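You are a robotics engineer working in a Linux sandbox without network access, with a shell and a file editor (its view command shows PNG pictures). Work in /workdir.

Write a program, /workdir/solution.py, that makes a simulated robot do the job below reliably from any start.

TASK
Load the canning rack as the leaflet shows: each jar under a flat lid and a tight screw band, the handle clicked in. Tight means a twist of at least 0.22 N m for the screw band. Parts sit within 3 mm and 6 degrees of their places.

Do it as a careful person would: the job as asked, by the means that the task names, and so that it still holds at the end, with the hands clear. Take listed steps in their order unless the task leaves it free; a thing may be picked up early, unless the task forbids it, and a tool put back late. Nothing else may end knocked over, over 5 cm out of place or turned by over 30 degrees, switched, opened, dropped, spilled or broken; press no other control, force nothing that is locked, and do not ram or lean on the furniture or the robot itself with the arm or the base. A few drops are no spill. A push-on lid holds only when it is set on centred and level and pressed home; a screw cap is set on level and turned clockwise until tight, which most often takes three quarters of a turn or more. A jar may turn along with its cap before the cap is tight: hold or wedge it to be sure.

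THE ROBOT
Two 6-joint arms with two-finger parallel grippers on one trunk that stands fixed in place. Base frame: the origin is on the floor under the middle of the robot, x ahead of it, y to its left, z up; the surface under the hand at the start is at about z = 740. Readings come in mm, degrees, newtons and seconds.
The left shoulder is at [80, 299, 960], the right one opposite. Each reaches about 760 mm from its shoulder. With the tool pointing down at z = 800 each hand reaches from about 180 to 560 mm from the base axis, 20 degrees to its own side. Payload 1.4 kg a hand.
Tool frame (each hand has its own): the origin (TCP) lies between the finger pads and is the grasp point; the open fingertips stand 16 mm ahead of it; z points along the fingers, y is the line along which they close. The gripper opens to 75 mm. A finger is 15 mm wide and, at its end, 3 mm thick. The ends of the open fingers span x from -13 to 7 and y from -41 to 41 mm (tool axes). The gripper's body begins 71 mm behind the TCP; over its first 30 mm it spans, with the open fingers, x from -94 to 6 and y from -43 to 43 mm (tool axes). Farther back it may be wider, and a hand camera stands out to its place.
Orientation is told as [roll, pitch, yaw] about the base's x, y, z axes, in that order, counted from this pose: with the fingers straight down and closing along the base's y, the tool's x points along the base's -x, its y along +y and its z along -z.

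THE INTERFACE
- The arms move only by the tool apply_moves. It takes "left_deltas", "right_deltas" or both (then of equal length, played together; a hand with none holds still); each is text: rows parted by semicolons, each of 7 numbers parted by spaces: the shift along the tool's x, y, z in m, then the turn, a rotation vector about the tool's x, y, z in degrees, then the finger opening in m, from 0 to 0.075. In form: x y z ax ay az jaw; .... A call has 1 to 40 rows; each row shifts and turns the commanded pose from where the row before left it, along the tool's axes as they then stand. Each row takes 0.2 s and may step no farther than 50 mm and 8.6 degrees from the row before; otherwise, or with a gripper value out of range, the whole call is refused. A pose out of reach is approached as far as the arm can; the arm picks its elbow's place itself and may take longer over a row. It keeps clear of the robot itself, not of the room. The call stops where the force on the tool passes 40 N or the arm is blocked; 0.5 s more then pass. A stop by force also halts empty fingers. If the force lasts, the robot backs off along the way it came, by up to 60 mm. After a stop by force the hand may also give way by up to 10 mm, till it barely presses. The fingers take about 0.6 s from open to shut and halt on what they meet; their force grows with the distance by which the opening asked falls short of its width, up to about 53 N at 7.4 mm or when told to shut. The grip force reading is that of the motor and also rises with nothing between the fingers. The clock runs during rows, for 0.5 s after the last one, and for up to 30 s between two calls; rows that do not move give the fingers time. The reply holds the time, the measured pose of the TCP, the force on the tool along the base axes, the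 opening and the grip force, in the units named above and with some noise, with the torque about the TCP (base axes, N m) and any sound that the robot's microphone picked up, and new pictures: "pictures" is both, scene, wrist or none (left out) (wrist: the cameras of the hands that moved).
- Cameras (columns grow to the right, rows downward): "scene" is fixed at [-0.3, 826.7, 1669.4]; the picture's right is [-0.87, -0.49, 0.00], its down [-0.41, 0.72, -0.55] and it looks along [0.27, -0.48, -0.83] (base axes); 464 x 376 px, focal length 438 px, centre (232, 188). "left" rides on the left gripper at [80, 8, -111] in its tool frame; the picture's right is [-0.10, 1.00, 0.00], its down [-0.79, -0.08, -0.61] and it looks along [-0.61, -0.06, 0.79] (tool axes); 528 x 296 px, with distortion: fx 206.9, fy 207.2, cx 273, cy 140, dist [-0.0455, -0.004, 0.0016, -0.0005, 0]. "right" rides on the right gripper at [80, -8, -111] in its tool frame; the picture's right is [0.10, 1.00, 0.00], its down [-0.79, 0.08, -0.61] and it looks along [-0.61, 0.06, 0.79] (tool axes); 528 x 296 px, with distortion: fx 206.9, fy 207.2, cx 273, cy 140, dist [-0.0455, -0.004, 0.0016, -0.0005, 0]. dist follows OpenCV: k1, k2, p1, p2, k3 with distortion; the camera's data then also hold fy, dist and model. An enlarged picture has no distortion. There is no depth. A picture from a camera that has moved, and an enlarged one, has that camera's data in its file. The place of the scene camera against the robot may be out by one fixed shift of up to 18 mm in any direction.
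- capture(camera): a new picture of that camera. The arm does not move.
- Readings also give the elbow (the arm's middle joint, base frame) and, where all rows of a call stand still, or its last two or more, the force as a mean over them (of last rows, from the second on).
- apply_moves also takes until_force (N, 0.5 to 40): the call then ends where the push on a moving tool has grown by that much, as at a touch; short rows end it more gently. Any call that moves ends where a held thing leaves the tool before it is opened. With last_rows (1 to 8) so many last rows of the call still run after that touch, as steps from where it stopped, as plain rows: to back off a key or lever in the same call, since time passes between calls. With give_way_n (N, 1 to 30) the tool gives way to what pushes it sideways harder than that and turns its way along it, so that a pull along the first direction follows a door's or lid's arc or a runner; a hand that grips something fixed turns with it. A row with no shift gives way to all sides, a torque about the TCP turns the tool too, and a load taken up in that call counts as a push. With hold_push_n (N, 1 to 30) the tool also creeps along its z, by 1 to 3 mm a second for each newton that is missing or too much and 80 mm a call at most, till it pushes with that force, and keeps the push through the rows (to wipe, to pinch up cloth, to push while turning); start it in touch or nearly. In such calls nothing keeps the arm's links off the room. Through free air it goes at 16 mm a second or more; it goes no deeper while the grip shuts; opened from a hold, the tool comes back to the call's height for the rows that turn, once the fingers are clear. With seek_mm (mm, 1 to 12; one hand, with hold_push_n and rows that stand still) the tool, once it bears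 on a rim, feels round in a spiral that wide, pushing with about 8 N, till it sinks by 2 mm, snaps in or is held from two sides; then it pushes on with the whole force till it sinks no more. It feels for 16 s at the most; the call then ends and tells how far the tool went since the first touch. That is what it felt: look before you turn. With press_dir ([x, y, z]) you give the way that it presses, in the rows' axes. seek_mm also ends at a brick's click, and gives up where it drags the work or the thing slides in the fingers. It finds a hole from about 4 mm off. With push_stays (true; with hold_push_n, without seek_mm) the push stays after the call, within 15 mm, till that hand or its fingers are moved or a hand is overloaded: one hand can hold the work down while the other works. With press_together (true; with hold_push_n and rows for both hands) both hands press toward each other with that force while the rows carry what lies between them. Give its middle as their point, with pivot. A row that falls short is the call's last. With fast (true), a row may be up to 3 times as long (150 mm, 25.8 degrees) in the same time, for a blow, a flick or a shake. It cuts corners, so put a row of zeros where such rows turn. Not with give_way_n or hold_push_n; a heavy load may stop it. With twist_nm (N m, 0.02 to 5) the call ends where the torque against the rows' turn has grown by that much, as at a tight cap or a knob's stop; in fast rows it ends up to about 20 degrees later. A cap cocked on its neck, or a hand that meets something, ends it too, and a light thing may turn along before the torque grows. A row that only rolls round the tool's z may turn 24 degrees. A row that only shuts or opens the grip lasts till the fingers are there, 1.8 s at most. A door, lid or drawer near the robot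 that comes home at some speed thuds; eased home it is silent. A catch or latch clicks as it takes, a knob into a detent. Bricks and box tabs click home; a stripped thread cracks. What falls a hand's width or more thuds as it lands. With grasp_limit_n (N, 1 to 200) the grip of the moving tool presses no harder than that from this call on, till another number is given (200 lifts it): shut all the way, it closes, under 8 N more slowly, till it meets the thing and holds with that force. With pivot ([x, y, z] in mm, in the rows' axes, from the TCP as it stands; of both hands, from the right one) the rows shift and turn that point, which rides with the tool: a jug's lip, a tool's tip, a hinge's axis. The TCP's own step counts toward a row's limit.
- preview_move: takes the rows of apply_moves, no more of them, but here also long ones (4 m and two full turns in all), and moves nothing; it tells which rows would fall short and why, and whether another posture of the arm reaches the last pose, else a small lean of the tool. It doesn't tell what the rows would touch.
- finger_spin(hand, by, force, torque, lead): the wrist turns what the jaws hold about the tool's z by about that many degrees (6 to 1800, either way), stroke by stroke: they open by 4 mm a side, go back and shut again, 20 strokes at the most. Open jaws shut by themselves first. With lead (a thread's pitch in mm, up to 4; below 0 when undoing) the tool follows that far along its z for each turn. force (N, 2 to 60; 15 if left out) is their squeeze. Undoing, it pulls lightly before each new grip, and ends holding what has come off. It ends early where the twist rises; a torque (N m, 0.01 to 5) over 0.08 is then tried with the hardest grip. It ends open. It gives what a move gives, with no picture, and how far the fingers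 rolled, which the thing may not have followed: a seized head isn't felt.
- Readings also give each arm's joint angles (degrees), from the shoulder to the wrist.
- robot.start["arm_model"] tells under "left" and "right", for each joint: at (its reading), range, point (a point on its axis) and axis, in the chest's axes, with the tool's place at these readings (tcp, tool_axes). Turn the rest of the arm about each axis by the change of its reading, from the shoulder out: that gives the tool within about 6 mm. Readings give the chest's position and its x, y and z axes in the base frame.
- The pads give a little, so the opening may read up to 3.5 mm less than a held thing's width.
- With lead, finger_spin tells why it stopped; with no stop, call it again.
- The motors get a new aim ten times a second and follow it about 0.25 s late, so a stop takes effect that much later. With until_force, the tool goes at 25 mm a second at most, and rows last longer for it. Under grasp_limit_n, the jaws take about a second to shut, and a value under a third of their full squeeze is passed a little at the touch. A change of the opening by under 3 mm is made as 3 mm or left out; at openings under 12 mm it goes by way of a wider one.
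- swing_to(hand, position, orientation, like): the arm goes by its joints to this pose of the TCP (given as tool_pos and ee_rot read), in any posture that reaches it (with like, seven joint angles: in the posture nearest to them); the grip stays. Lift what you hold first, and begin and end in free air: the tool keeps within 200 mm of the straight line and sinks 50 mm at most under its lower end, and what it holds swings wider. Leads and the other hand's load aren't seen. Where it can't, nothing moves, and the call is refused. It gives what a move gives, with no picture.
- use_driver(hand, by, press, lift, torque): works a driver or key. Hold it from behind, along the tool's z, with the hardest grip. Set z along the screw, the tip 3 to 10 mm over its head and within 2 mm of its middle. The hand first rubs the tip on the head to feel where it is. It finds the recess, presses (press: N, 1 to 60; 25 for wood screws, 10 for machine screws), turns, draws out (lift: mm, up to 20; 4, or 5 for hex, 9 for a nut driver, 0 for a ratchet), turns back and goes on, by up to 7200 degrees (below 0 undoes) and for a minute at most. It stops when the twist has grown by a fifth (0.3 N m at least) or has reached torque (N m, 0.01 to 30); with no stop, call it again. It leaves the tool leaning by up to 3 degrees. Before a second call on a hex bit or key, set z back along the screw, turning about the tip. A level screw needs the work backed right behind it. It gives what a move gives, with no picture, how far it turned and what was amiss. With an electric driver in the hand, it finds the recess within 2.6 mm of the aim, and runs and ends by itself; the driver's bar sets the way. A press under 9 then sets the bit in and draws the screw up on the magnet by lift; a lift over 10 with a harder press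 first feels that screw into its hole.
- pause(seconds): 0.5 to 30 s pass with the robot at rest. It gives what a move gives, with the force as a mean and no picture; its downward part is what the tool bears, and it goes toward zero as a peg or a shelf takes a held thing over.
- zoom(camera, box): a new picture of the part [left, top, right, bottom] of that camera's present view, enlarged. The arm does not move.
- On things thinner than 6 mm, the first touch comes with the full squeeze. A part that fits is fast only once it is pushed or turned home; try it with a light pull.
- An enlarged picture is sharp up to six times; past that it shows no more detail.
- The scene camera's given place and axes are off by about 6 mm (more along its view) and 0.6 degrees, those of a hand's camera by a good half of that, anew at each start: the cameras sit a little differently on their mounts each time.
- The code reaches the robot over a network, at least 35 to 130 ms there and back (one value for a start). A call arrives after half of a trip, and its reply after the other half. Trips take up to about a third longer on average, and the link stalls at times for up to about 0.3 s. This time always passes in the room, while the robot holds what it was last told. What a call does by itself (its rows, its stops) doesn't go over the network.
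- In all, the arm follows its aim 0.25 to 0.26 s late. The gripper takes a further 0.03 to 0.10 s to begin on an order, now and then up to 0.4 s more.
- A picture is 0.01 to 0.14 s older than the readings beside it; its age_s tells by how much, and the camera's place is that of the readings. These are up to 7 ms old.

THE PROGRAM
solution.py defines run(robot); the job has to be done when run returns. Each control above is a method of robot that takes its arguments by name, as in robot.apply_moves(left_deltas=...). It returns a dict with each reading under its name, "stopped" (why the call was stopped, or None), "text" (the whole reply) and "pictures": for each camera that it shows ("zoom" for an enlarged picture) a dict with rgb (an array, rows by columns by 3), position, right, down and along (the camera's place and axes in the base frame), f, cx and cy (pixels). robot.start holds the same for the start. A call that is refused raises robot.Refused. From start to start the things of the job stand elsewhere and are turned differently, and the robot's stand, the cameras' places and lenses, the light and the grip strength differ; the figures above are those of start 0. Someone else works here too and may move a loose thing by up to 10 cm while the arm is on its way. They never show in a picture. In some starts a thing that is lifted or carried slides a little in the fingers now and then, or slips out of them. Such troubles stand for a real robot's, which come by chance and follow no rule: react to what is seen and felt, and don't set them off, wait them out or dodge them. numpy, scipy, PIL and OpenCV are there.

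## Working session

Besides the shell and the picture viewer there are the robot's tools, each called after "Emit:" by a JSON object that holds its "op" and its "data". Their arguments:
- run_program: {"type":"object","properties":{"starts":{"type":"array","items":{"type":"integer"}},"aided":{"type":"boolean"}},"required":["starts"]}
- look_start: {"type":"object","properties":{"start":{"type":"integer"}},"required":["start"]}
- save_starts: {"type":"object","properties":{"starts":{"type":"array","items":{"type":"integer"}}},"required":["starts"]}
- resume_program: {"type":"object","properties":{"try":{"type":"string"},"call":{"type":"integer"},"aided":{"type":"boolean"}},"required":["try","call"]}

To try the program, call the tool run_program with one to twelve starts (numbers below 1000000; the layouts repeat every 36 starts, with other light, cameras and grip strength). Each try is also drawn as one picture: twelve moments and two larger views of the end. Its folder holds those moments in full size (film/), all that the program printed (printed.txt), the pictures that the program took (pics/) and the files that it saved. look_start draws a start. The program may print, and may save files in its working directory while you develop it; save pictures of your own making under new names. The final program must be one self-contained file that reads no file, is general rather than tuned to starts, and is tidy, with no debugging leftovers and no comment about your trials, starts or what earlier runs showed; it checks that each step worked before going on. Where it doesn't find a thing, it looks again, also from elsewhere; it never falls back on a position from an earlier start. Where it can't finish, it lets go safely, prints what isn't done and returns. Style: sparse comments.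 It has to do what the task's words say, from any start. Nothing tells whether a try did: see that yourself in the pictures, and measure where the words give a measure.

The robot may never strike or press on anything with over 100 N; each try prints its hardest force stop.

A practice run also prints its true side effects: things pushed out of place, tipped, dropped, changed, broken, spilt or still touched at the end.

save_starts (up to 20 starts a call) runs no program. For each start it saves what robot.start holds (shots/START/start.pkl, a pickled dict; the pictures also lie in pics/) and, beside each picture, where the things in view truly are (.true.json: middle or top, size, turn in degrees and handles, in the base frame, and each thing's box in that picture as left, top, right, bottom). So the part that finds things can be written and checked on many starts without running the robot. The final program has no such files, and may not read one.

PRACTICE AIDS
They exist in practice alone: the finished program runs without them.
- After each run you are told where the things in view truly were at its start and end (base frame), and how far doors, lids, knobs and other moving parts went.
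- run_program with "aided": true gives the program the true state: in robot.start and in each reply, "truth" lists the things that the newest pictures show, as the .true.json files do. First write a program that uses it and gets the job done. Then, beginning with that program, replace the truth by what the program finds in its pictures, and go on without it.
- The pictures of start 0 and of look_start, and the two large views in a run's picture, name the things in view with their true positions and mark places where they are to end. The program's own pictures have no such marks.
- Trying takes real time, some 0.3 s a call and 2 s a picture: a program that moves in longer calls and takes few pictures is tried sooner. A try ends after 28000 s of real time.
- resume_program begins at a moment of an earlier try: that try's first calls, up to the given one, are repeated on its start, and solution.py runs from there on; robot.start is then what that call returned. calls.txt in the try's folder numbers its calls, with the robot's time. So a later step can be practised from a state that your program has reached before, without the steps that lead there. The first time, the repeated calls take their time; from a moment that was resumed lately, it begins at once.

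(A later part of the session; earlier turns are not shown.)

```bash
cd /workdir/dev; cat m_job.py
```

```text
# ---------------------------------------------------------------- knowing the table

RADIUS = {"jar": 28.0, "lid": 24.5, "band": 27.5, "handle": 14.0, "lying": 46.0, "post": 12.0}
HEIGHT = {"jar": 74.0, "lid": 5.0, "band": 14.0, "handle": 160.0}
LEVEL = {"jar": BOARD + 74, "lid": BOARD + 22, "band": BOARD + 11}
GRIP_DEPTH = {"jar": 30.0, "lid": 6.5, "band": 9.5, "handle": 27.0}
GRIP_WIDTH = {"jar": (51, 58), "lid": (44.5, 50), "band": (50.5, 56.5), "handle": (22, 30)}
OPENING = {"jar": 75.0, "lid": 63.0, "band": 68.0, "handle": 75.0}
SOCKET_TOP, RING_TOP, JAR_TOP, LID_TOP, BAND_TOP, BAND_SET = PLATE + np.array([24, 31, 74, 76.2, 79.0, 84.5])
# What a ring holds; a lid is ASKEW till it has been seen to lie level
EMPTY, JAR, ASKEW, LID, BAND, TIGHT = range(6)
PHASE = (0, 1, 1, 2, 2, 3)
HOOK_LEANS = (11.0, -11.0)
TWIST, THREAD_PITCH = 0.52, 4.8
TILTS = (-10, -5, 0, 5, 10, 15, 20, 25, 30, 34, 38, 41, 44, 46)
# Hand, distance and bearing from the arm's base, height, tilt, turn of the hand
JAR_VIEWS = [("left", 290, 25, 990, 0, 0), ("left", 430, 20, 990, 12, 0), ("left", 420, 48, 990, 15, 0),
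             ("left", 270, 58, 990, 0, 0), ("left", 380, 72, 990, 10, 0), ("left", 480, 35, 980, 25, 0),
             ("left", 220, 35, 990, -8, 0), ("left", 400, 5, 1000, 15, 30)]
LID_VIEWS = [("left", 330, -40, 960, 0, 0), ("left", 450, -42, 940, 12, 0), ("left", 400, -60, 950, 8, 0),
             ("left", 470, -26, 940, 18, 0), ("left", 250, -55, 960, -5, 0), ("left", 520, -45, 920, 22, 0)]
RIGHT_VIEWS = [("right", 330, 25, 960, 0, 0), ("right", 450, 15, 940, 15, 0), ("right", 450, 35, 940, 15, 0),
               ("right", 430, 52, 940, 20, 0), ("right", 400, 50, 960, 0, 70), ("right", 400, 50, 960, 10, -30)]
FAR_VIEWS = [("right", 530, 15, 900, 22, 0), ("right", 530, 33, 900, 22, 0), ("right", 400, 5, 930, 5, 0)]
PARKED = {"left": ("left", 260, 45, 1010, 0, 0), "right": ("right", 250, -30, 1010, 0, 0)}


@dataclass(eq=False)
class Thing:
    kind: str
    place: np.ndarray
    merit: float = 1.0
    axis: np.ndarray = field(default_factory=lambda: UP)

    @property
    def lean(self):
        return lean_of(self.axis)


def grip_point(kind, tilt):
    """Where the middle of a thing's top lies in the tool's axes when it is held well."""
    down = np.array([np.sin(np.radians(tilt)), 0, np.cos(np.radians(tilt))])
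    return np.array([np.clip(tilt / 20, -0.5, 1) * 3.5 - 0.5, 0, 15.5]) - GRIP_DEPTH[kind] * down


def solid(kind):
    if kind == "handle":
        return np.concatenate([circle(14), circle(14, -37)] + [circle(4, z, 90) for z in np.linspace(-60, -HEIGHT[kind], 6)])
    return np.r_[circle(RADIUS[kind]), circle(RADIUS[kind], -HEIGHT[kind])]


class Table:
    """What stands where, and how the arms get about without touching it."""

    def __init__(self, robot):
        self.left, self.right = Arm(robot, "left"), Arm(robot, "right")
        self.rack, self.plate = None, PLATE
        self.things, self.spots, self.misses = [], [], []
        self.levels = {kind: [z] for kind, z in LEVEL.items()}
        self.stage = [EMPTY] * 6
        self.working = self.right

    def ring(self, k, z):
        return at_height(self.rack, z + self.plate - PLATE) + polar(RING_RADIUS, self.rack[2] + 60 * k)

    def socket(self):
        return at_height(self.rack, SOCKET_TOP + self.plate - PLATE)

    def loose(self, kind):
        return [t for t in self.things if t.kind == kind]

    def obstacles(self, skip=None):
        rows = [(*t.place[:2], RADIUS[t.kind], t.place[2] + 28 * (t.kind == "lying")) for t in self.things]
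        rows += [(*self.ring(k, 0)[:2], 29, JAR_TOP + 5) for k in range(6) if self.stage[k] > EMPTY]
        rows = [r for r in rows if skip is None or flat(r[:2] - skip[:2]) > 15]
        return np.array(rows + [(0, 0, 0, 0) if self.rack is None else (*self.rack[:2], 125, RING_TOP)])

    def gap(self, arm, poses, obstacles, opening, carried=True):
        """The least distance between the hand, in any of these poses, and what stands about."""
        fingers, body = arm.shape(opening)
        local = np.r_[body, arm.held if carried else arm.held[:0], fingers]
        points = np.array([p + local @ axes.T for p, axes in poses])
        apart = np.maximum(flat(points[..., None, :2] - obstacles[:, :2]) - obstacles[:, 2], points[..., None, 2] - obstacles[:, 3])
        return min(apart.min(), points[:, :-len(fingers), 2].min() - BOARD)

    def travel(self, arm, p, axes, wait=0):
        """Moves through free air, as low and direct as what stands about allows."""
        if self.working is not arm:
            self.park(self.working)
            self.working = arm
        start, end, obstacles = arm.pose(), (arm.drawn_in(p, axes), axes), self.obstacles()
        wanted = min(25, self.gap(arm, [start], obstacles, arm.jaw), self.gap(arm, [end], obstacles, arm.jaw)) - 1
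        local = np.concatenate([*arm.shape(arm.jaw), arm.held])
        over_jars = JAR_TOP + 32 - min((local @ a.T)[:, 2].min() for _, a in (start, end))
        ways = [(0, 999), (35, 999), (70, 999), (35, 340), (110, 999), (110, 340), (170, 340)]
        paths = []
        for lift, lane in [(-999, 999)] * bool(flat(end[0] - start[0]) < 50) + ways:
            z = min(over_jars + lift, 1030)
            raised = [(arm.drawn_in(at_height(q, max(q[2], z)), a, lane), a) for q, a in (start, end)]
            corners = [start] + [c for c, e in zip(raised, (start, end)) if np.linalg.norm(c[0] - e[0]) > 8] + [end]
            path = [pose for a, b in zip(corners, corners[1:]) for pose in [a] * (a is not start) + arm.line(a, b, 40)]
            fine = [pose for a, b in zip(corners, corners[1:]) for pose in arm.line(a, b, 10)]
            paths.append((self.gap(arm, fine, obstacles, arm.jaw) - 50 * (not all(arm.reaches(*q, 0) for q in path)), path))
            if paths[-1][0] >= wanted:
                break
        gap, path = max(paths, key=lambda option: option[0])
        self.log("travel", len(paths), gap, wanted)  #D
        arm.follow(path, wait)
        arm.anchor()

    def go(self, viewpoint, wait=1):
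        hand, distance, turn, z, tilt, yaw = viewpoint
        arm = getattr(self, hand)
        self.travel(arm, at_height(arm.base, z) + polar(distance, turn), tool(turn + yaw, tilt), wait)
        return arm

    def park(self, arm):
        self.working = arm
        self.go(PARKED[arm.hand])

    def standing(self):
        """The jars on the board and in the rack, which hide what is behind them."""
        tops = [t.place for t in self.loose("jar")] + [self.ring(k, JAR_TOP + 3) for k in range(6) if self.stage[k] > EMPTY]
        return [top + solid("jar") for top in tops]

    def allowed(self, p):
        """On the table and within reach, but neither on the rack nor on the leaflet behind it."""
        dx, dy = p[:2] - self.rack[:2]
        near = min(self.left.distance(p), self.right.distance(p)) < 730
        return near and p[0] > 170 and np.hypot(dx, dy) > 130 and not (dx > 130 and -130 < dy < 170)

    def note(self, kind, merit, place):
        merit -= 0.15 * sum(t.kind == kind and flat(t.place - place) < 20 for t in self.misses)
        same = [t for t in self.loose(kind) if flat(t.place - place) < 1.4 * RADIUS[kind] + 5]
        if merit > max([t.merit for t in same], default=0.1):
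            self.things = [t for t in self.things if t not in same] + [Thing(kind, place, merit)]

    def scan(self, view, kinds):
        for kind in kinds:
            if kind == "handle":
                found = find_knob(view, self.allowed)
            elif kind == "lying":
                found = find_lying(view.without(*self.standing()), self.allowed)
            else:
                found = [fit for z in self.levels[kind] for fit in find_round(view, kind, z, self.allowed)]
            for fit in found:
                self.note(kind, *fit[:2])
        self.log("scan", [(t.kind, t.place, t.merit) for t in self.things if t.kind in kinds])  #D

    def search(self, viewpoints, kinds, enough, enlarged=False):
        for viewpoint in viewpoints:
            if enough():
                break
            arm = self.go(viewpoint)
            for box in ([70, 0, 290, 135], [240, 0, 460, 135], [170, 90, 380, 215]) if enlarged else (None,):
                self.scan(arm.blinded(View(arm.picture(box), *arm.camera())), kinds)

    def forget(self, *kinds):
        self.things = [t for t in self.things if t.kind not in kinds]

    def aim_at(self, arm, target, yaw, tilt, distance, lowest):
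        """Brings the camera to where the target shows in the free half of its picture."""
        for extra in range(0, 45, 3):
            axes = tool(arm.heading(target) + yaw, tilt + extra)
            p = target - axes @ (arm.mount + distance * np.array([-0.3, 0, 0.954]))
            p[2] = max(p[2], lowest)
            if arm.reaches(p, axes):
                break
        self.travel(arm, p, axes, 2)

    def rack_view(self, arm, radius=135):
        return arm.look(at_height(self.rack, PLATE) + circle(radius))

    def calibrate_left(self):
        arm, sightings, fingers = self.left, [], False
        arm.model = arm.PRIOR.copy()
        for distance, turn, tilt in ((300, -8, 0), (400, -8, 10), (300, 20, 0), (300, -35, 0), (230, -8, 0), (450, -8, 20)):
            self.go(("left", distance, turn, 1000, tilt, 0), 2)
            fingers = fingers or arm.find_fingers()
            view = arm.look()
            found = match_rack(view, arm.base + polar(distance + 90, turn), 260, np.arange(0, 60, 3))
            if found and fingers:
                sightings.append(arm.sighting(view, *found))
                self.rack, _ = arm.calibrate(sightings, found[0], False)
                break
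        else:
            raise Failed("the rack is not to be seen")
        plans = [(70, 0, 300), (35, 15, 260), (0, 25, 240), (-70, 0, 300), (0, 0, 230), (-40, 10, 280), (0, -8, 300), (50, 5, 320)]
        for count, (yaw, tilt, distance) in enumerate(plans):
            if count >= 5 and len(sightings) >= 6:
                break
            self.aim_at(arm, at_height(self.rack, PLATE), yaw, tilt, distance, 885 if abs(yaw) < 30 else 935)
            view = self.rack_view(arm, 160 if count == 0 else 135)
            found = match_rack(view, self.rack, 190, self.rack[2] + np.array([-6, -3, 0, 3, 6]))
            if found:
                sightings.append(arm.sighting(view, *found))
                self.rack, misfit = arm.calibrate(sightings, self.rack, False)
                self.log("cal", len(found[1]), self.rack, misfit)  #D
                if misfit > 2.5:
                    raise Failed("the rack has moved while the arm was measured by it")
        if len(sightings) < 4:
            raise Failed("the rack shows too seldom to measure the arm by it")

    def calibrate_right(self):
        arm, sightings, views, fingers = self.right, [], [], False
        arm.model = arm.PRIOR.copy()
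        for viewpoint in RIGHT_VIEWS:
            self.go(viewpoint, 2)
            fingers = fingers or arm.find_fingers()
            views.append((arm.look(), arm.state()))
            view = self.rack_view(arm, 145 if sightings else 175)
            found = match_rack(view, self.rack, 210, self.rack[2] + np.array([-6, -3, 0, 3, 6]))
            if found:
                sightings.append(arm.sighting(view, *found))
                _, misfit = arm.calibrate(sightings, self.rack, True)
                self.log("cal right", len(found[1]), misfit)  #D
        before = self.rack
        self.find_rack()
        if flat(self.rack - before) > 8:
            raise Failed("the rack has moved while the arm was measured by it")
        for view, state in views[:4]:
            self.scan(view.placed(*arm.camera(state)), ("lid", "band"))

    def track(self, view, within=14, turn=3.0, least=4):
        """Follows the rack by its holes; three of them do to tell that it has stayed."""
        rack, plate, count = track_rack(view, self.rack, within, turn)
        self.log("track", count, rack - self.rack, plate)  #D
        if count >= least:
            self.rack, self.plate = rack, plate
        return count >= least or (count >= 3 and flat(rack - self.rack) < 4)

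    def find_rack(self):
        """Looks for the rack again, where it was and round about."""
        arm = self.left
        for yaw, tilt, distance in ((0, -12, 290), (40, 0, 300), (-40, 0, 300), (0, 15, 330), (0, -12, 350)):
            self.aim_at(arm, at_height(self.rack, PLATE), yaw, tilt, distance, 900 if len(arm.held) == 0 else 950)
            if self.track(self.rack_view(arm, 150).without(*self.standing()), 20, 6.0, 5) or self.track(arm.look(), 120, 28.0, 7):
                return
        raise Failed("the rack is not to be seen")

    def stance(self, arm, kind, place, tilts, opening=None, across=None, top=None, margin=3.0, lean=0.0):
        """Cost, yaw and tilt of the best way for the hand to be round a thing at this place, also when it leans."""
        obstacles, best = self.obstacles(place), None
        for tilt, turn in itertools.product(tilts, (0, 15, -15, 30, -30, 45, -45, 60, -60, 75, -75, 90, -90)):
            yaw, held = arm.heading(place) + turn, grip_point(kind, tilt) if top is None else top
            cost = abs(tilt - 10) + 0.15 * abs(turn) + (0 if across is None else 150 * abs(polar(1, yaw + 90) @ across))
            if best is not None and cost >= best[0]:
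                continue
            poses = [(place - tool(yaw, t) @ held, tool(yaw, t)) for t in {tilt, tilt - lean}]
            raised = [(p + 20 * UP, axes) for p, axes in poses]
            if all(arm.reaches(*pose, margin) for pose in poses) and all(arm.reaches(*pose, margin - 3) for pose in raised):
                gap = self.gap(arm, poses + raised, obstacles, opening or OPENING[kind], False)
                # a nearly straight elbow makes the hand's height hard to set
                cost += 4 * max(0, 10 - gap) + 0.6 * max(0, 65 - min(arm.joints(*pose)[2] for pose in poses))
                if gap > 0 and (best is None or cost < best[0]):
                    best = cost, yaw, tilt
        return best

    def placing(self, kind, target, tilt, top=None, margin=3.0):
        """The yaw, and the lean for hooking a band, with which a thing held at this tilt can be set into the rack."""
        for lean in HOOK_LEANS if kind == "band" else (0.0,):
            plan = self.stance(self.left, kind, target, [tilt], 64, top=top, margin=margin, lean=lean)
            if plan:
                return plan[1], lean

    def free_spots(self, near, needed=42):
        """Level places where things have stood, and between them, with the roomiest and nearest first."""
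        known = [s for s in self.spots if flat(s - near) < 330]
        pairs = itertools.combinations_with_replacement(known, 2)
        places = [at_height((a + b) / 2, BOARD) for a, b in pairs if flat(a - b) < 220]
        obstacles = self.obstacles()
        room = [(flat(p[:2] - obstacles[:, :2]) - obstacles[:, 2]).min() for p in places]
        order = np.argsort([self.left.distance(p) - 6 * min(r, needed + 13) for p, r in zip(places, room)])
        return [places[i] for i in order if room[i] > needed]
```

```bash
cd /workdir/dev; sed -n 1,400p m_work.py
```

```text
# ---------------------------------------------------------------- taking and putting down

@dataclass
class Hold:
    """A thing in the hand: the middle of its top and its axis in the tool's axes, and where and how it was taken."""
    kind: str
    top: np.ndarray
    axis: np.ndarray
    origin: np.ndarray
    taken: np.ndarray
    failures: int = 0

    @property
    def tilt(self):
        """The hand's tilt that holds it upright."""
        return float(np.degrees(np.arctan2(-self.axis[0], -self.axis[2])))

    @property
    def foot(self):
        return self.top - HEIGHT[self.kind] * self.axis


class Handling(Table):
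    """Finds loose things, takes them and moves them about on the boards."""

    def __init__(self, robot):
        super().__init__(robot)
        self.hold = None

    def locate(self, arm, kind, guess, within=16, depth=6.0, axis=UP):
        """Top and axis of a thing that should be near the guess."""
        reach = RADIUS[kind] + within + 4
        view = arm.look(guess + circle(reach, 4), guess + circle(reach, -40 if kind == "handle" else -10))
        if kind == "handle":
            merit, centre = measure_knob(view, guess, within, depth)
            self.log("locate", kind, centre, merit)  #D
            return (view.onto(centre, (centre[2] + KNOB_TOP) / 2), UP) if merit > 0.45 else None
        return identify(view, kind, guess, within, depth, axis)

    def holding(self, arm, kind):
        low, high = GRIP_WIDTH[kind]
        return low < arm.width < high

    def release(self, arm, opening=75.0):
        arm.load, arm.held, self.hold = 0.0, arm.held[:0], None
        arm.grip(opening)

    def close_on(self, arm, thing, kind, top, axis):
        """Shuts the fingers on a thing whose top and axis are given, and lifts it."""
        arm.grip(0.0)
        self.log("width", arm.width)  #D
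        if not self.holding(arm, kind):
            raise Failed(f"the fingers missed the {kind}")
        self.things.remove(thing)
        if kind == "lid" and abs(top[2] - LEVEL[kind]) < 8:
            self.things.append(Thing("post", top - 3 * UP))
        if abs(top[2] - LEVEL.get(kind, 0) - 2) < 6 and thing.lean < 3:
            self.spots.append(top)
        p, axes = arm.pose()
        origin, top, axis = top, (top - p) @ axes * [1, 0, 1], axis @ axes * [1, 0, 1]
        self.hold = Hold(kind, top, axis / np.linalg.norm(axis), origin, axes)
        arm.load = {"jar": 2.5, "handle": 0.7}.get(kind, 0.0)
        arm.held = top + solid(kind) @ levelling(self.hold.axis)
        arm.rise(45 if kind == "handle" else 32, 10.0)

    def grasp(self, arm, thing, tilts):
        if thing.lean < 5:
            return self.stance(arm, thing.kind, thing.place, tilts)
        return self.stance(arm, thing.kind, thing.place, [t for t in tilts if t + thing.lean < 47], across=thing.axis * [1, 1, 0])

    def pick(self, arm, thing, tilts):
        """Looks at a thing from close by and takes it, if it is there."""
        kind = thing.kind
        above, within = GRIP_DEPTH[kind] + 30, 22 if kind == "handle" else 16
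        arm.jaw = 75.0
        for _ in range(3):
            plan = self.grasp(arm, thing, tilts)
            if plan is None:
                return
            axes, top = tool(*plan[1:]), grip_point(kind, plan[2])
            self.travel(arm, thing.place + above * UP - axes @ top, axes)
            found = self.locate(arm, kind, thing.place, within, axis=thing.axis)
            if found is None:
                self.aim_at(arm, thing.place, 0, 0, 190, thing.place[2] + 60)
                found = self.locate(arm, kind, thing.place, within + 8)
                if found is None:
                    return self.look_about(arm, thing)
                self.travel(arm, found[0] + above * UP - axes @ top, axes)
            same = flat(found[0] - thing.place) < 10 and (thing.lean > 5 or lean_of(found[1]) < 5)
            thing.place, thing.axis, thing.merit = *found, max(thing.merit, 0.9)
            if same:
                break
        self.log("pick", arm.hand, kind, thing.place, plan)  #D
        place = thing.place + GRIP_DEPTH[kind] * (UP - thing.axis)
        arm.jaw = OPENING[kind]
        for _ in range(3):
            arm.settle(place + (GRIP_DEPTH[kind] + 7) * UP, top, axes, 2.5, 6.0, 20.0)
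            arm.settle(place, top, axes, 1.5, 4.0 if GRIP_DEPTH[kind] > 20 else 2.5)
            error = arm.point(top) - place
            self.log("at", error, arm.q[2])  #D
            if flat(error) < 5 and -7 < error[2] < max(3.5, GRIP_DEPTH[kind] / 4):
                return self.close_on(arm, thing, kind, thing.place, thing.axis)
        raise Failed(f"the fingers do not get round the {kind}")

    def look_about(self, arm, missing):
        """Searches from higher up where a thing has gone; what shows at its old place is trusted less."""
        self.things.remove(missing)
        self.misses.append(missing)
        self.aim_at(arm, missing.place, 0, 0, 260, 960)
        self.scan(arm.look(), (missing.kind,))

    def check_hold(self, arm, view):
        """Measures anew how the thing sits in the fingers; tells whether it showed."""
        hold, (p, axes) = self.hold, arm.pose()
        if not self.holding(arm, hold.kind):
            raise Failed(f"the {hold.kind} has slipped out")
        centre, own, share = measure(view, hold.kind, p + axes @ hold.top, 10, 4.0, levelling(axes @ hold.axis).T)
        if hold.kind == "jar":
            fits = [fit_round(view, "jar", centre, 4.0, 3.0, rot(lean * axes[:, 1]) @ own) for lean in (0, -4, 4, -8, 8)]
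            centre, own, share = max(fits, key=lambda fit: fit[2])
        self.log("hold", hold.top, (centre - p) @ axes, share, rotvec(own))  #D
        seen = share > (0.8 if hold.kind == "jar" else 0.55) and abs((centre - p) @ axes[:, 1]) < 3
        if seen:
            hold.top, hold.axis = (centre - p) @ axes, own[:, 2] @ axes
        return seen

    def put_down(self, arm, places):
        """Stands the held thing with its top at the first of these places that suits, or else where it was taken."""
        hold = self.hold
        plans = ((place, self.stance(arm, hold.kind, place, [hold.tilt], top=hold.top)) for place in places)
        place, axes = next(((place, tool(*plan[1:])) for place, plan in plans if plan), (hold.origin, hold.taken))
        self.travel(arm, place + 35 * UP - axes @ hold.top, axes)
        arm.settle(place + 8 * UP, hold.top, axes, 1.0 if hold.kind == "lid" else 4.0, 5.0)
        arm.move(place - {"lid": 1, "band": 3}.get(hold.kind, 6) * UP - axes @ hold.top, axes, 4.0, 1)
        self.log("put down", hold.kind, place, arm.point(hold.top) - place)  #D
        self.things = [t for t in self.things if t.kind != "post" or flat(t.place - place) > 10]
        self.things.append(Thing(hold.kind, at_height(arm.point(hold.top), place[2]), 2.0))
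        arm.move(arm.pose()[0], wait=0)
        self.release(arm, OPENING[hold.kind])
        arm.rise(GRIP_DEPTH[hold.kind] + 25)

    def resting_places(self):
        """Where the top of the held thing could stand, those nearest to the left arm first."""
        kind, origin = self.hold.kind, self.hold.origin
        if kind == "handle":
            return [origin]
        if kind == "lid":
            return sorted((t.place + 3 * UP for t in self.loose("post")), key=self.left.distance)
        return [spot + HEIGHT[kind] * UP for spot in self.free_spots(origin)]

    def find(self, kind):
        """The loose things of a kind; the table is searched if none is known."""
        views = {"jar": JAR_VIEWS, "handle": JAR_VIEWS, "lid": LID_VIEWS, "band": LID_VIEWS[:4] + FAR_VIEWS}[kind]
        kinds = ("jar", "lying") if kind == "jar" else (kind,)

        def any_of(least):
            return lambda: any(t.merit > least for k in kinds for t in self.loose(k))

        self.search(views, kinds, any_of(0.45))
        self.search(views, kinds, any_of(0), True)
        self.search(LID_VIEWS[:4] + JAR_VIEWS[:4], kinds, any_of(0))
        if not any_of(0)():
            raise Failed(f"no {kind} is to be seen")
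        return [t for k in kinds for t in self.loose(k)]

    def suits(self, kind, target):
        """Whether what is held can be taken to the target as it is."""
        hold = self.hold
        fit = hold.kind == kind and self.working is self.left and (hold.failures < 2 or kind == "handle")
        return fit and self.placing(kind, target, hold.tilt, hold.top) is not None

    def carrying_tilts(self, kind, target, margin):
        leans = {t: plan[1] for t in TILTS for plan in [self.placing(kind, target, t, margin=margin)] if plan}
        return [t for t in leans if leans[t] != HOOK_LEANS[1]] or list(leans)

    def fetch(self, kind, target):
        """Takes a thing of a kind in a way that suits the target; brings it nearer first if need be."""
        left, tilts = self.left, self.carrying_tilts(kind, target, 4.5)
        roomy = [t for t in self.carrying_tilts(kind, target, 7.0) if t in tilts]
        for _ in range(10):
            if self.hold and self.suits(kind, target):
                return
            if self.hold:
                places = self.resting_places()
                self.put_down(self.working, itertools.chain((p for p in places if self.stance(left, kind, p, tilts)), places))
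            things = self.find(kind)
            sure = [t for t in things if t.merit > 0.45] or things
            upright = sorted((t for t in sure if t.kind == kind), key=lambda t: 20 * t.lean - left.distance(t.place))
            direct = next(((t, some) for t in upright for some in (roomy, tilts) if self.grasp(left, t, some)), None)
            options = [] if direct else [(plan[0], t, arm) for t in upright for arm in (left, self.right)
                                         for plan in [self.grasp(arm, t, TILTS)] if plan]
            if direct:
                self.pick(left, *direct)
            elif options:
                _, thing, arm = min(options, key=lambda option: option[0])
                self.pick(arm, thing, TILTS)
            elif upright:
                self.draw_nearer(*min(itertools.product((left, self.right), upright), key=lambda o: o[0].distance(o[1].place)))
            else:
                self.stand_up(max(sure, key=lambda t: t.merit))
        raise Failed(f"no {kind} could be brought within reach")

    def draw_nearer(self, arm, thing):
        """Drags a band that no hand can grip a little way, slantwise to the boards' edges, with the shut fingertips inside it."""
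        heading, tips = arm.heading(thing.place), np.array([0, 0, 15.5])
        away = polar(1, heading + np.clip(2 * heading, -45, 45))
        self.aim_at(arm, thing.place, 0, 20, 230, 860)
        found = self.locate(arm, thing.kind, thing.place, 20)
        if found is None:
            return self.look_about(arm, thing)
        start = found[0] - 6 * (away + UP)
        poses = (tool(heading, tilt) @ rz(roll) for tilt in range(40, 66, 3) for roll in (0, 70, -70))
        axes = next((a for a in poses if arm.reaches(start - a @ tips, a) and arm.reaches(start + 30 * UP - a @ tips, a, 0)
                     and self.gap(arm, [(start - a @ tips, a)], self.obstacles(found[0]), 0.0) > 3), None)
        if thing.kind != "band" or axes is None:
            raise Failed(f"a {thing.kind} is out of reach")
        self.log("draw nearer", arm.hand, found[0])  #D
        arm.jaw = 0.0
        self.travel(arm, start + 30 * UP - axes @ tips, axes)
        arm.settle(start + 12 * UP, tips, axes, 2.0, 4.0)
        arm.settle(start, tips, axes, 3.0, 2.0)
        arm.move(start - 32 * away - axes @ tips, axes, 5.0, 1, -2 * UP)
        arm.move(arm.pose()[0] + 6 * away + 40 * UP, axes, 10.0, 0)
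        arm.jaw, thing.place = 75.0, found[0] - 24 * away

    def lying_grips(self, arm, middle, mouth, lenient=True):
        """Ways to take a jar on its side, the easiest first: cost, the tool's pose, and whether it can then be stood up."""
        obstacles, grips = self.obstacles(middle), []
        skews = [(0, 0)] + [(s, r) for s in (0, 12, -12, 22, -22) for r in (0, 10, -10) if s or r] * lenient
        for (skew, roll), back, tilt, along in itertools.product(skews, (0, 1), range(-40, 51, 5), (6, -12)[:1 + lenient]):
            axes = rot(polar(roll, mouth)) @ tool(mouth + 180 * back + skew, tilt)
            p = middle + polar(along, mouth) - axes @ [-3, 0, 2]
            if arm.reaches(p, axes) and arm.reaches(p + 20 * UP, axes, 0):
                gap = self.gap(arm, [(p, axes), (p + 25 * UP, axes)], obstacles, 75.0, False)
                stands = -45 <= (tilt - 90 if back else tilt + 90) <= 55 and not roll and along > 0
                if gap > 0:
                    cost = abs(skew) + abs(roll) - 0.5 * along + 0.2 * abs(tilt - 15) + 2 * max(0, 8 - gap) - 40 * stands
                    grips.append((cost, p, axes, stands))
        return sorted(grips, key=lambda grip: grip[0])

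    def stand_up(self, thing):
        """Stands a lying jar on the board, or first lays it where the hand can do that."""
        arm = self.left
        arm.jaw = 75.0
        for _ in range(2):
            self.aim_at(arm, thing.place, 0, 0, 200, 880)
            view = arm.look(thing.place + circle(75, 30), thing.place + circle(75, -28))
            merit, middle, mouth = measure_lying(view, thing.place, 21)
            self.log("lying", merit, middle, mouth)  #D
            if merit < 0.4:
                return self.look_about(arm, thing)
            moved, thing.place = flat(middle - thing.place), middle
            if moved < 15:
                break
        grips = self.lying_grips(arm, middle, mouth)
        if not grips:
            raise Failed("the lying jar is out of reach")
        _, p, axes, stands = grips[0]
        self.log("lying grip", grips[0][0], rotvec(axes @ DOWN), stands)  #D
        self.travel(arm, p + 65 * UP, axes)
        arm.settle(p + 38 * UP, np.zeros(3), axes, 2.0, 6.0, 20.0)
        arm.settle(p, np.zeros(3), axes, 2.0, 3.0)
        self.close_on(arm, thing, "jar", middle + polar(37, mouth), polar(1, mouth))
        if stands:
            self.put_down(arm, self.resting_places())
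        else:
            self.lay_down(arm)

    def lay_down(self, arm):
        """Lays the held jar where, and turned so that, it can be taken for standing up."""
        hold, axes = self.hold, arm.pose()[1]
        options, centre, across = [], hold.top - 37 * hold.axis, bearing(axes[:, 1])
        level = rz(90 - across) @ levelling(np.cross(axes[:, 1], polar(1, across + 90))) @ axes
        for spot, turn in itertools.product(self.free_spots(hold.origin, 55)[:8], range(-90, 91, 15)):
            axes = rz(arm.heading(spot) + turn) @ level
            p, mouth = spot + 28 * UP - axes @ centre, bearing(axes @ hold.axis)
            if arm.reaches(p, axes) and self.gap(arm, [(p, axes)], self.obstacles(), 75.0, False) > 3:
                count = sum(g[3] for d in (-12, 0, 12) for g in self.lying_grips(arm, spot + 28 * UP, mouth + d, False))
                options.append((count, p, axes))
        count, p, axes = max(options, key=lambda option: option[0], default=[0] * 3)
        if not count:
            raise Failed("no room to turn the lying jar")
        self.log("lay down", count, p)  #D
        self.travel(arm, p + 35 * UP, axes)
        arm.move(p + 8 * UP, axes)
        arm.move(p - 5 * UP, axes, 4.0, 1)
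        arm.move(arm.pose()[0], wait=1)
        self.things.append(Thing("lying", at_height(arm.point(centre), BOARD + 28), 2.0))
        self.release(arm)
        arm.rise(60)

    def survey_jars(self):
        self.forget("jar", "lying", "handle")
        self.search(JAR_VIEWS[:4], ("jar", "handle"), lambda: False)
        self.search(JAR_VIEWS[4:], ("jar", "handle"), lambda: self.loose("handle"))

    def recover(self):
        """Gets the hand into free air, and looks for what it may have lost."""
        arm, hold = self.working, self.hold
        if hold:
            arm.grip(0.0)
        if hold and self.holding(arm, hold.kind):
            hold.failures += 1
            return arm.rise(50)
        last_seen = arm.pose()[0]
        self.release(arm)
        arm.rise(60)
        if hold and hold.kind in ("jar", "handle"):
            self.survey_jars()
        elif hold:
            self.levels["lid"] = [LEVEL["lid"]] + [BOARD + 2] * (hold.kind == "lid" or len(self.levels["lid"]) > 1)
            for place in (hold.origin, last_seen):
                self.aim_at(arm, at_height(place, BOARD), 0, 0, 240, 930)
                self.scan(arm.look(), (hold.kind,))


# ---------------------------------------------------------------- the job

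class Job(Handling):
    def __init__(self, robot):
        super().__init__(robot)
        self.prepared = self.handle_in = False

    def prepare(self):
        self.left.resync()
        self.right.resync()
        self.calibrate_left()
        self.calibrate_right()
        self.survey_jars()
        self.prepared = True

    def approach(self, target, ahead, above):
        """Carries the held thing to where the camera sees the target past it."""
        hold = self.hold
        plan = self.placing(hold.kind, target, hold.tilt, hold.top)
        if plan is None:
            raise Failed(f"the {hold.kind} can't reach its place as it is held")
        axes = tool(plan[0], hold.tilt)
        offset = -axes @ [ahead, 0, above]
        self.travel(self.left, target + at_height(offset, max(offset[2], 0.9 * above)) - axes @ hold.top, axes)
        return axes

    def load_jar(self, k):
        arm = self.left
        self.fetch("jar", self.ring(k, JAR_TOP))
        hold = self.hold
        for shift in ([0, 0], [0, 0], [3.5, 0], [-3.5, 0], [0, 3], [0, -3], [7, 0], [-7, 0]):
            axes = self.approach(self.ring(k, JAR_TOP), 20, 95)
            self.check_hold(arm, arm.look(arm.point(hold.top) + circle(38)))
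            if not self.track(self.rack_view(arm).without(arm.point(hold.top) + 1.05 * solid("jar"), *self.standing())):
                self.find_rack()
                axes = self.approach(self.ring(k, JAR_TOP), 0, 95)
            axes = levelling(axes @ hold.axis) @ axes
            foot, ring = hold.foot, self.ring(k, RING_TOP) + rz(bearing(axes[:, 1]) - 90) @ [*shift, 0]
            if any(self.stage):
                arm.settle(ring + 52 * UP, foot, axes, 5.0, 9.0, 20.0)
            arm.settle(ring + 7 * UP, foot, axes, 0.8, 3.5, 15.0)
            self.log("over ring", arm.point(foot) - ring)  #D
            arm.move(ring - 14 * UP - axes @ foot, axes, 5.0, 2)
            self.log("in ring", arm.point(foot) - ring)  #D
            if arm.point(foot)[2] < ring[2] - 7:
                break
            arm.rise(30)
        else:
            raise Failed("the jar does not go into its ring")
        arm.move(self.ring(k, PLATE - 4) - axes @ foot, axes, 6.0, 2)
        self.log("down", arm.point(foot) - self.ring(k, PLATE))  #D
        self.stage[k] = JAR
        self.release(arm)
        arm.rise(60, wait=3)
        found = self.locate(arm, "jar", self.ring(k, JAR_TOP), 8, 3.0)
        if found is None or flat(found[0] - self.ring(k, 0)) > 8:
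            self.review(k)

    def over_jar(self, k, below):
        """Carries a lid or band over a jar; gives the top and axis of what is below, and the hand's axes that hold it level."""
        arm, hold = self.left, self.hold
        for attempt in range(3):
            guess = self.ring(k, LID_TOP if below == "lid" else JAR_TOP)
            axes = self.approach(self.ring(k, BAND_SET if below == "lid" else JAR_TOP), 28 + 8 * attempt, 46)
            view = arm.look(arm.point(hold.top) + circle(34), guess + circle(40), guess + circle(40, -10))
            if not (self.check_hold(arm, view) or attempt) or lean_of(axes @ hold.axis) > 6:
                continue
            found = identify(view.without(arm.point(hold.top) + 1.03 * solid(hold.kind)), below, guess, 12, 3.0)
            if found:
                return *found, levelling(axes @ hold.axis) @ axes
            self.find_rack()
        self.review(k)
        raise Failed(f"the {hold.kind} can't be lined up with its jar")

    def load_lid(self, k):
        """Lets a lid fall the last few millimetres, so that the fingers keep clear of the jar's neck."""
        arm = self.left
        self.fetch("lid", self.ring(k, JAR_TOP))
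        hold = self.hold
        mouth, _, axes = self.over_jar(k, "jar")
        tips = max(hold.axis @ (hold.top - [x, 0, 15.5]) for x in (-6, 5))
        rest = mouth + (max(HEIGHT["lid"], tips) + 1.5) * UP
        arm.move(rest + 7 * UP - axes @ hold.top, axes, 15.0, 0)
        arm.settle(rest, hold.top, axes, 0.8, 2.0)
```

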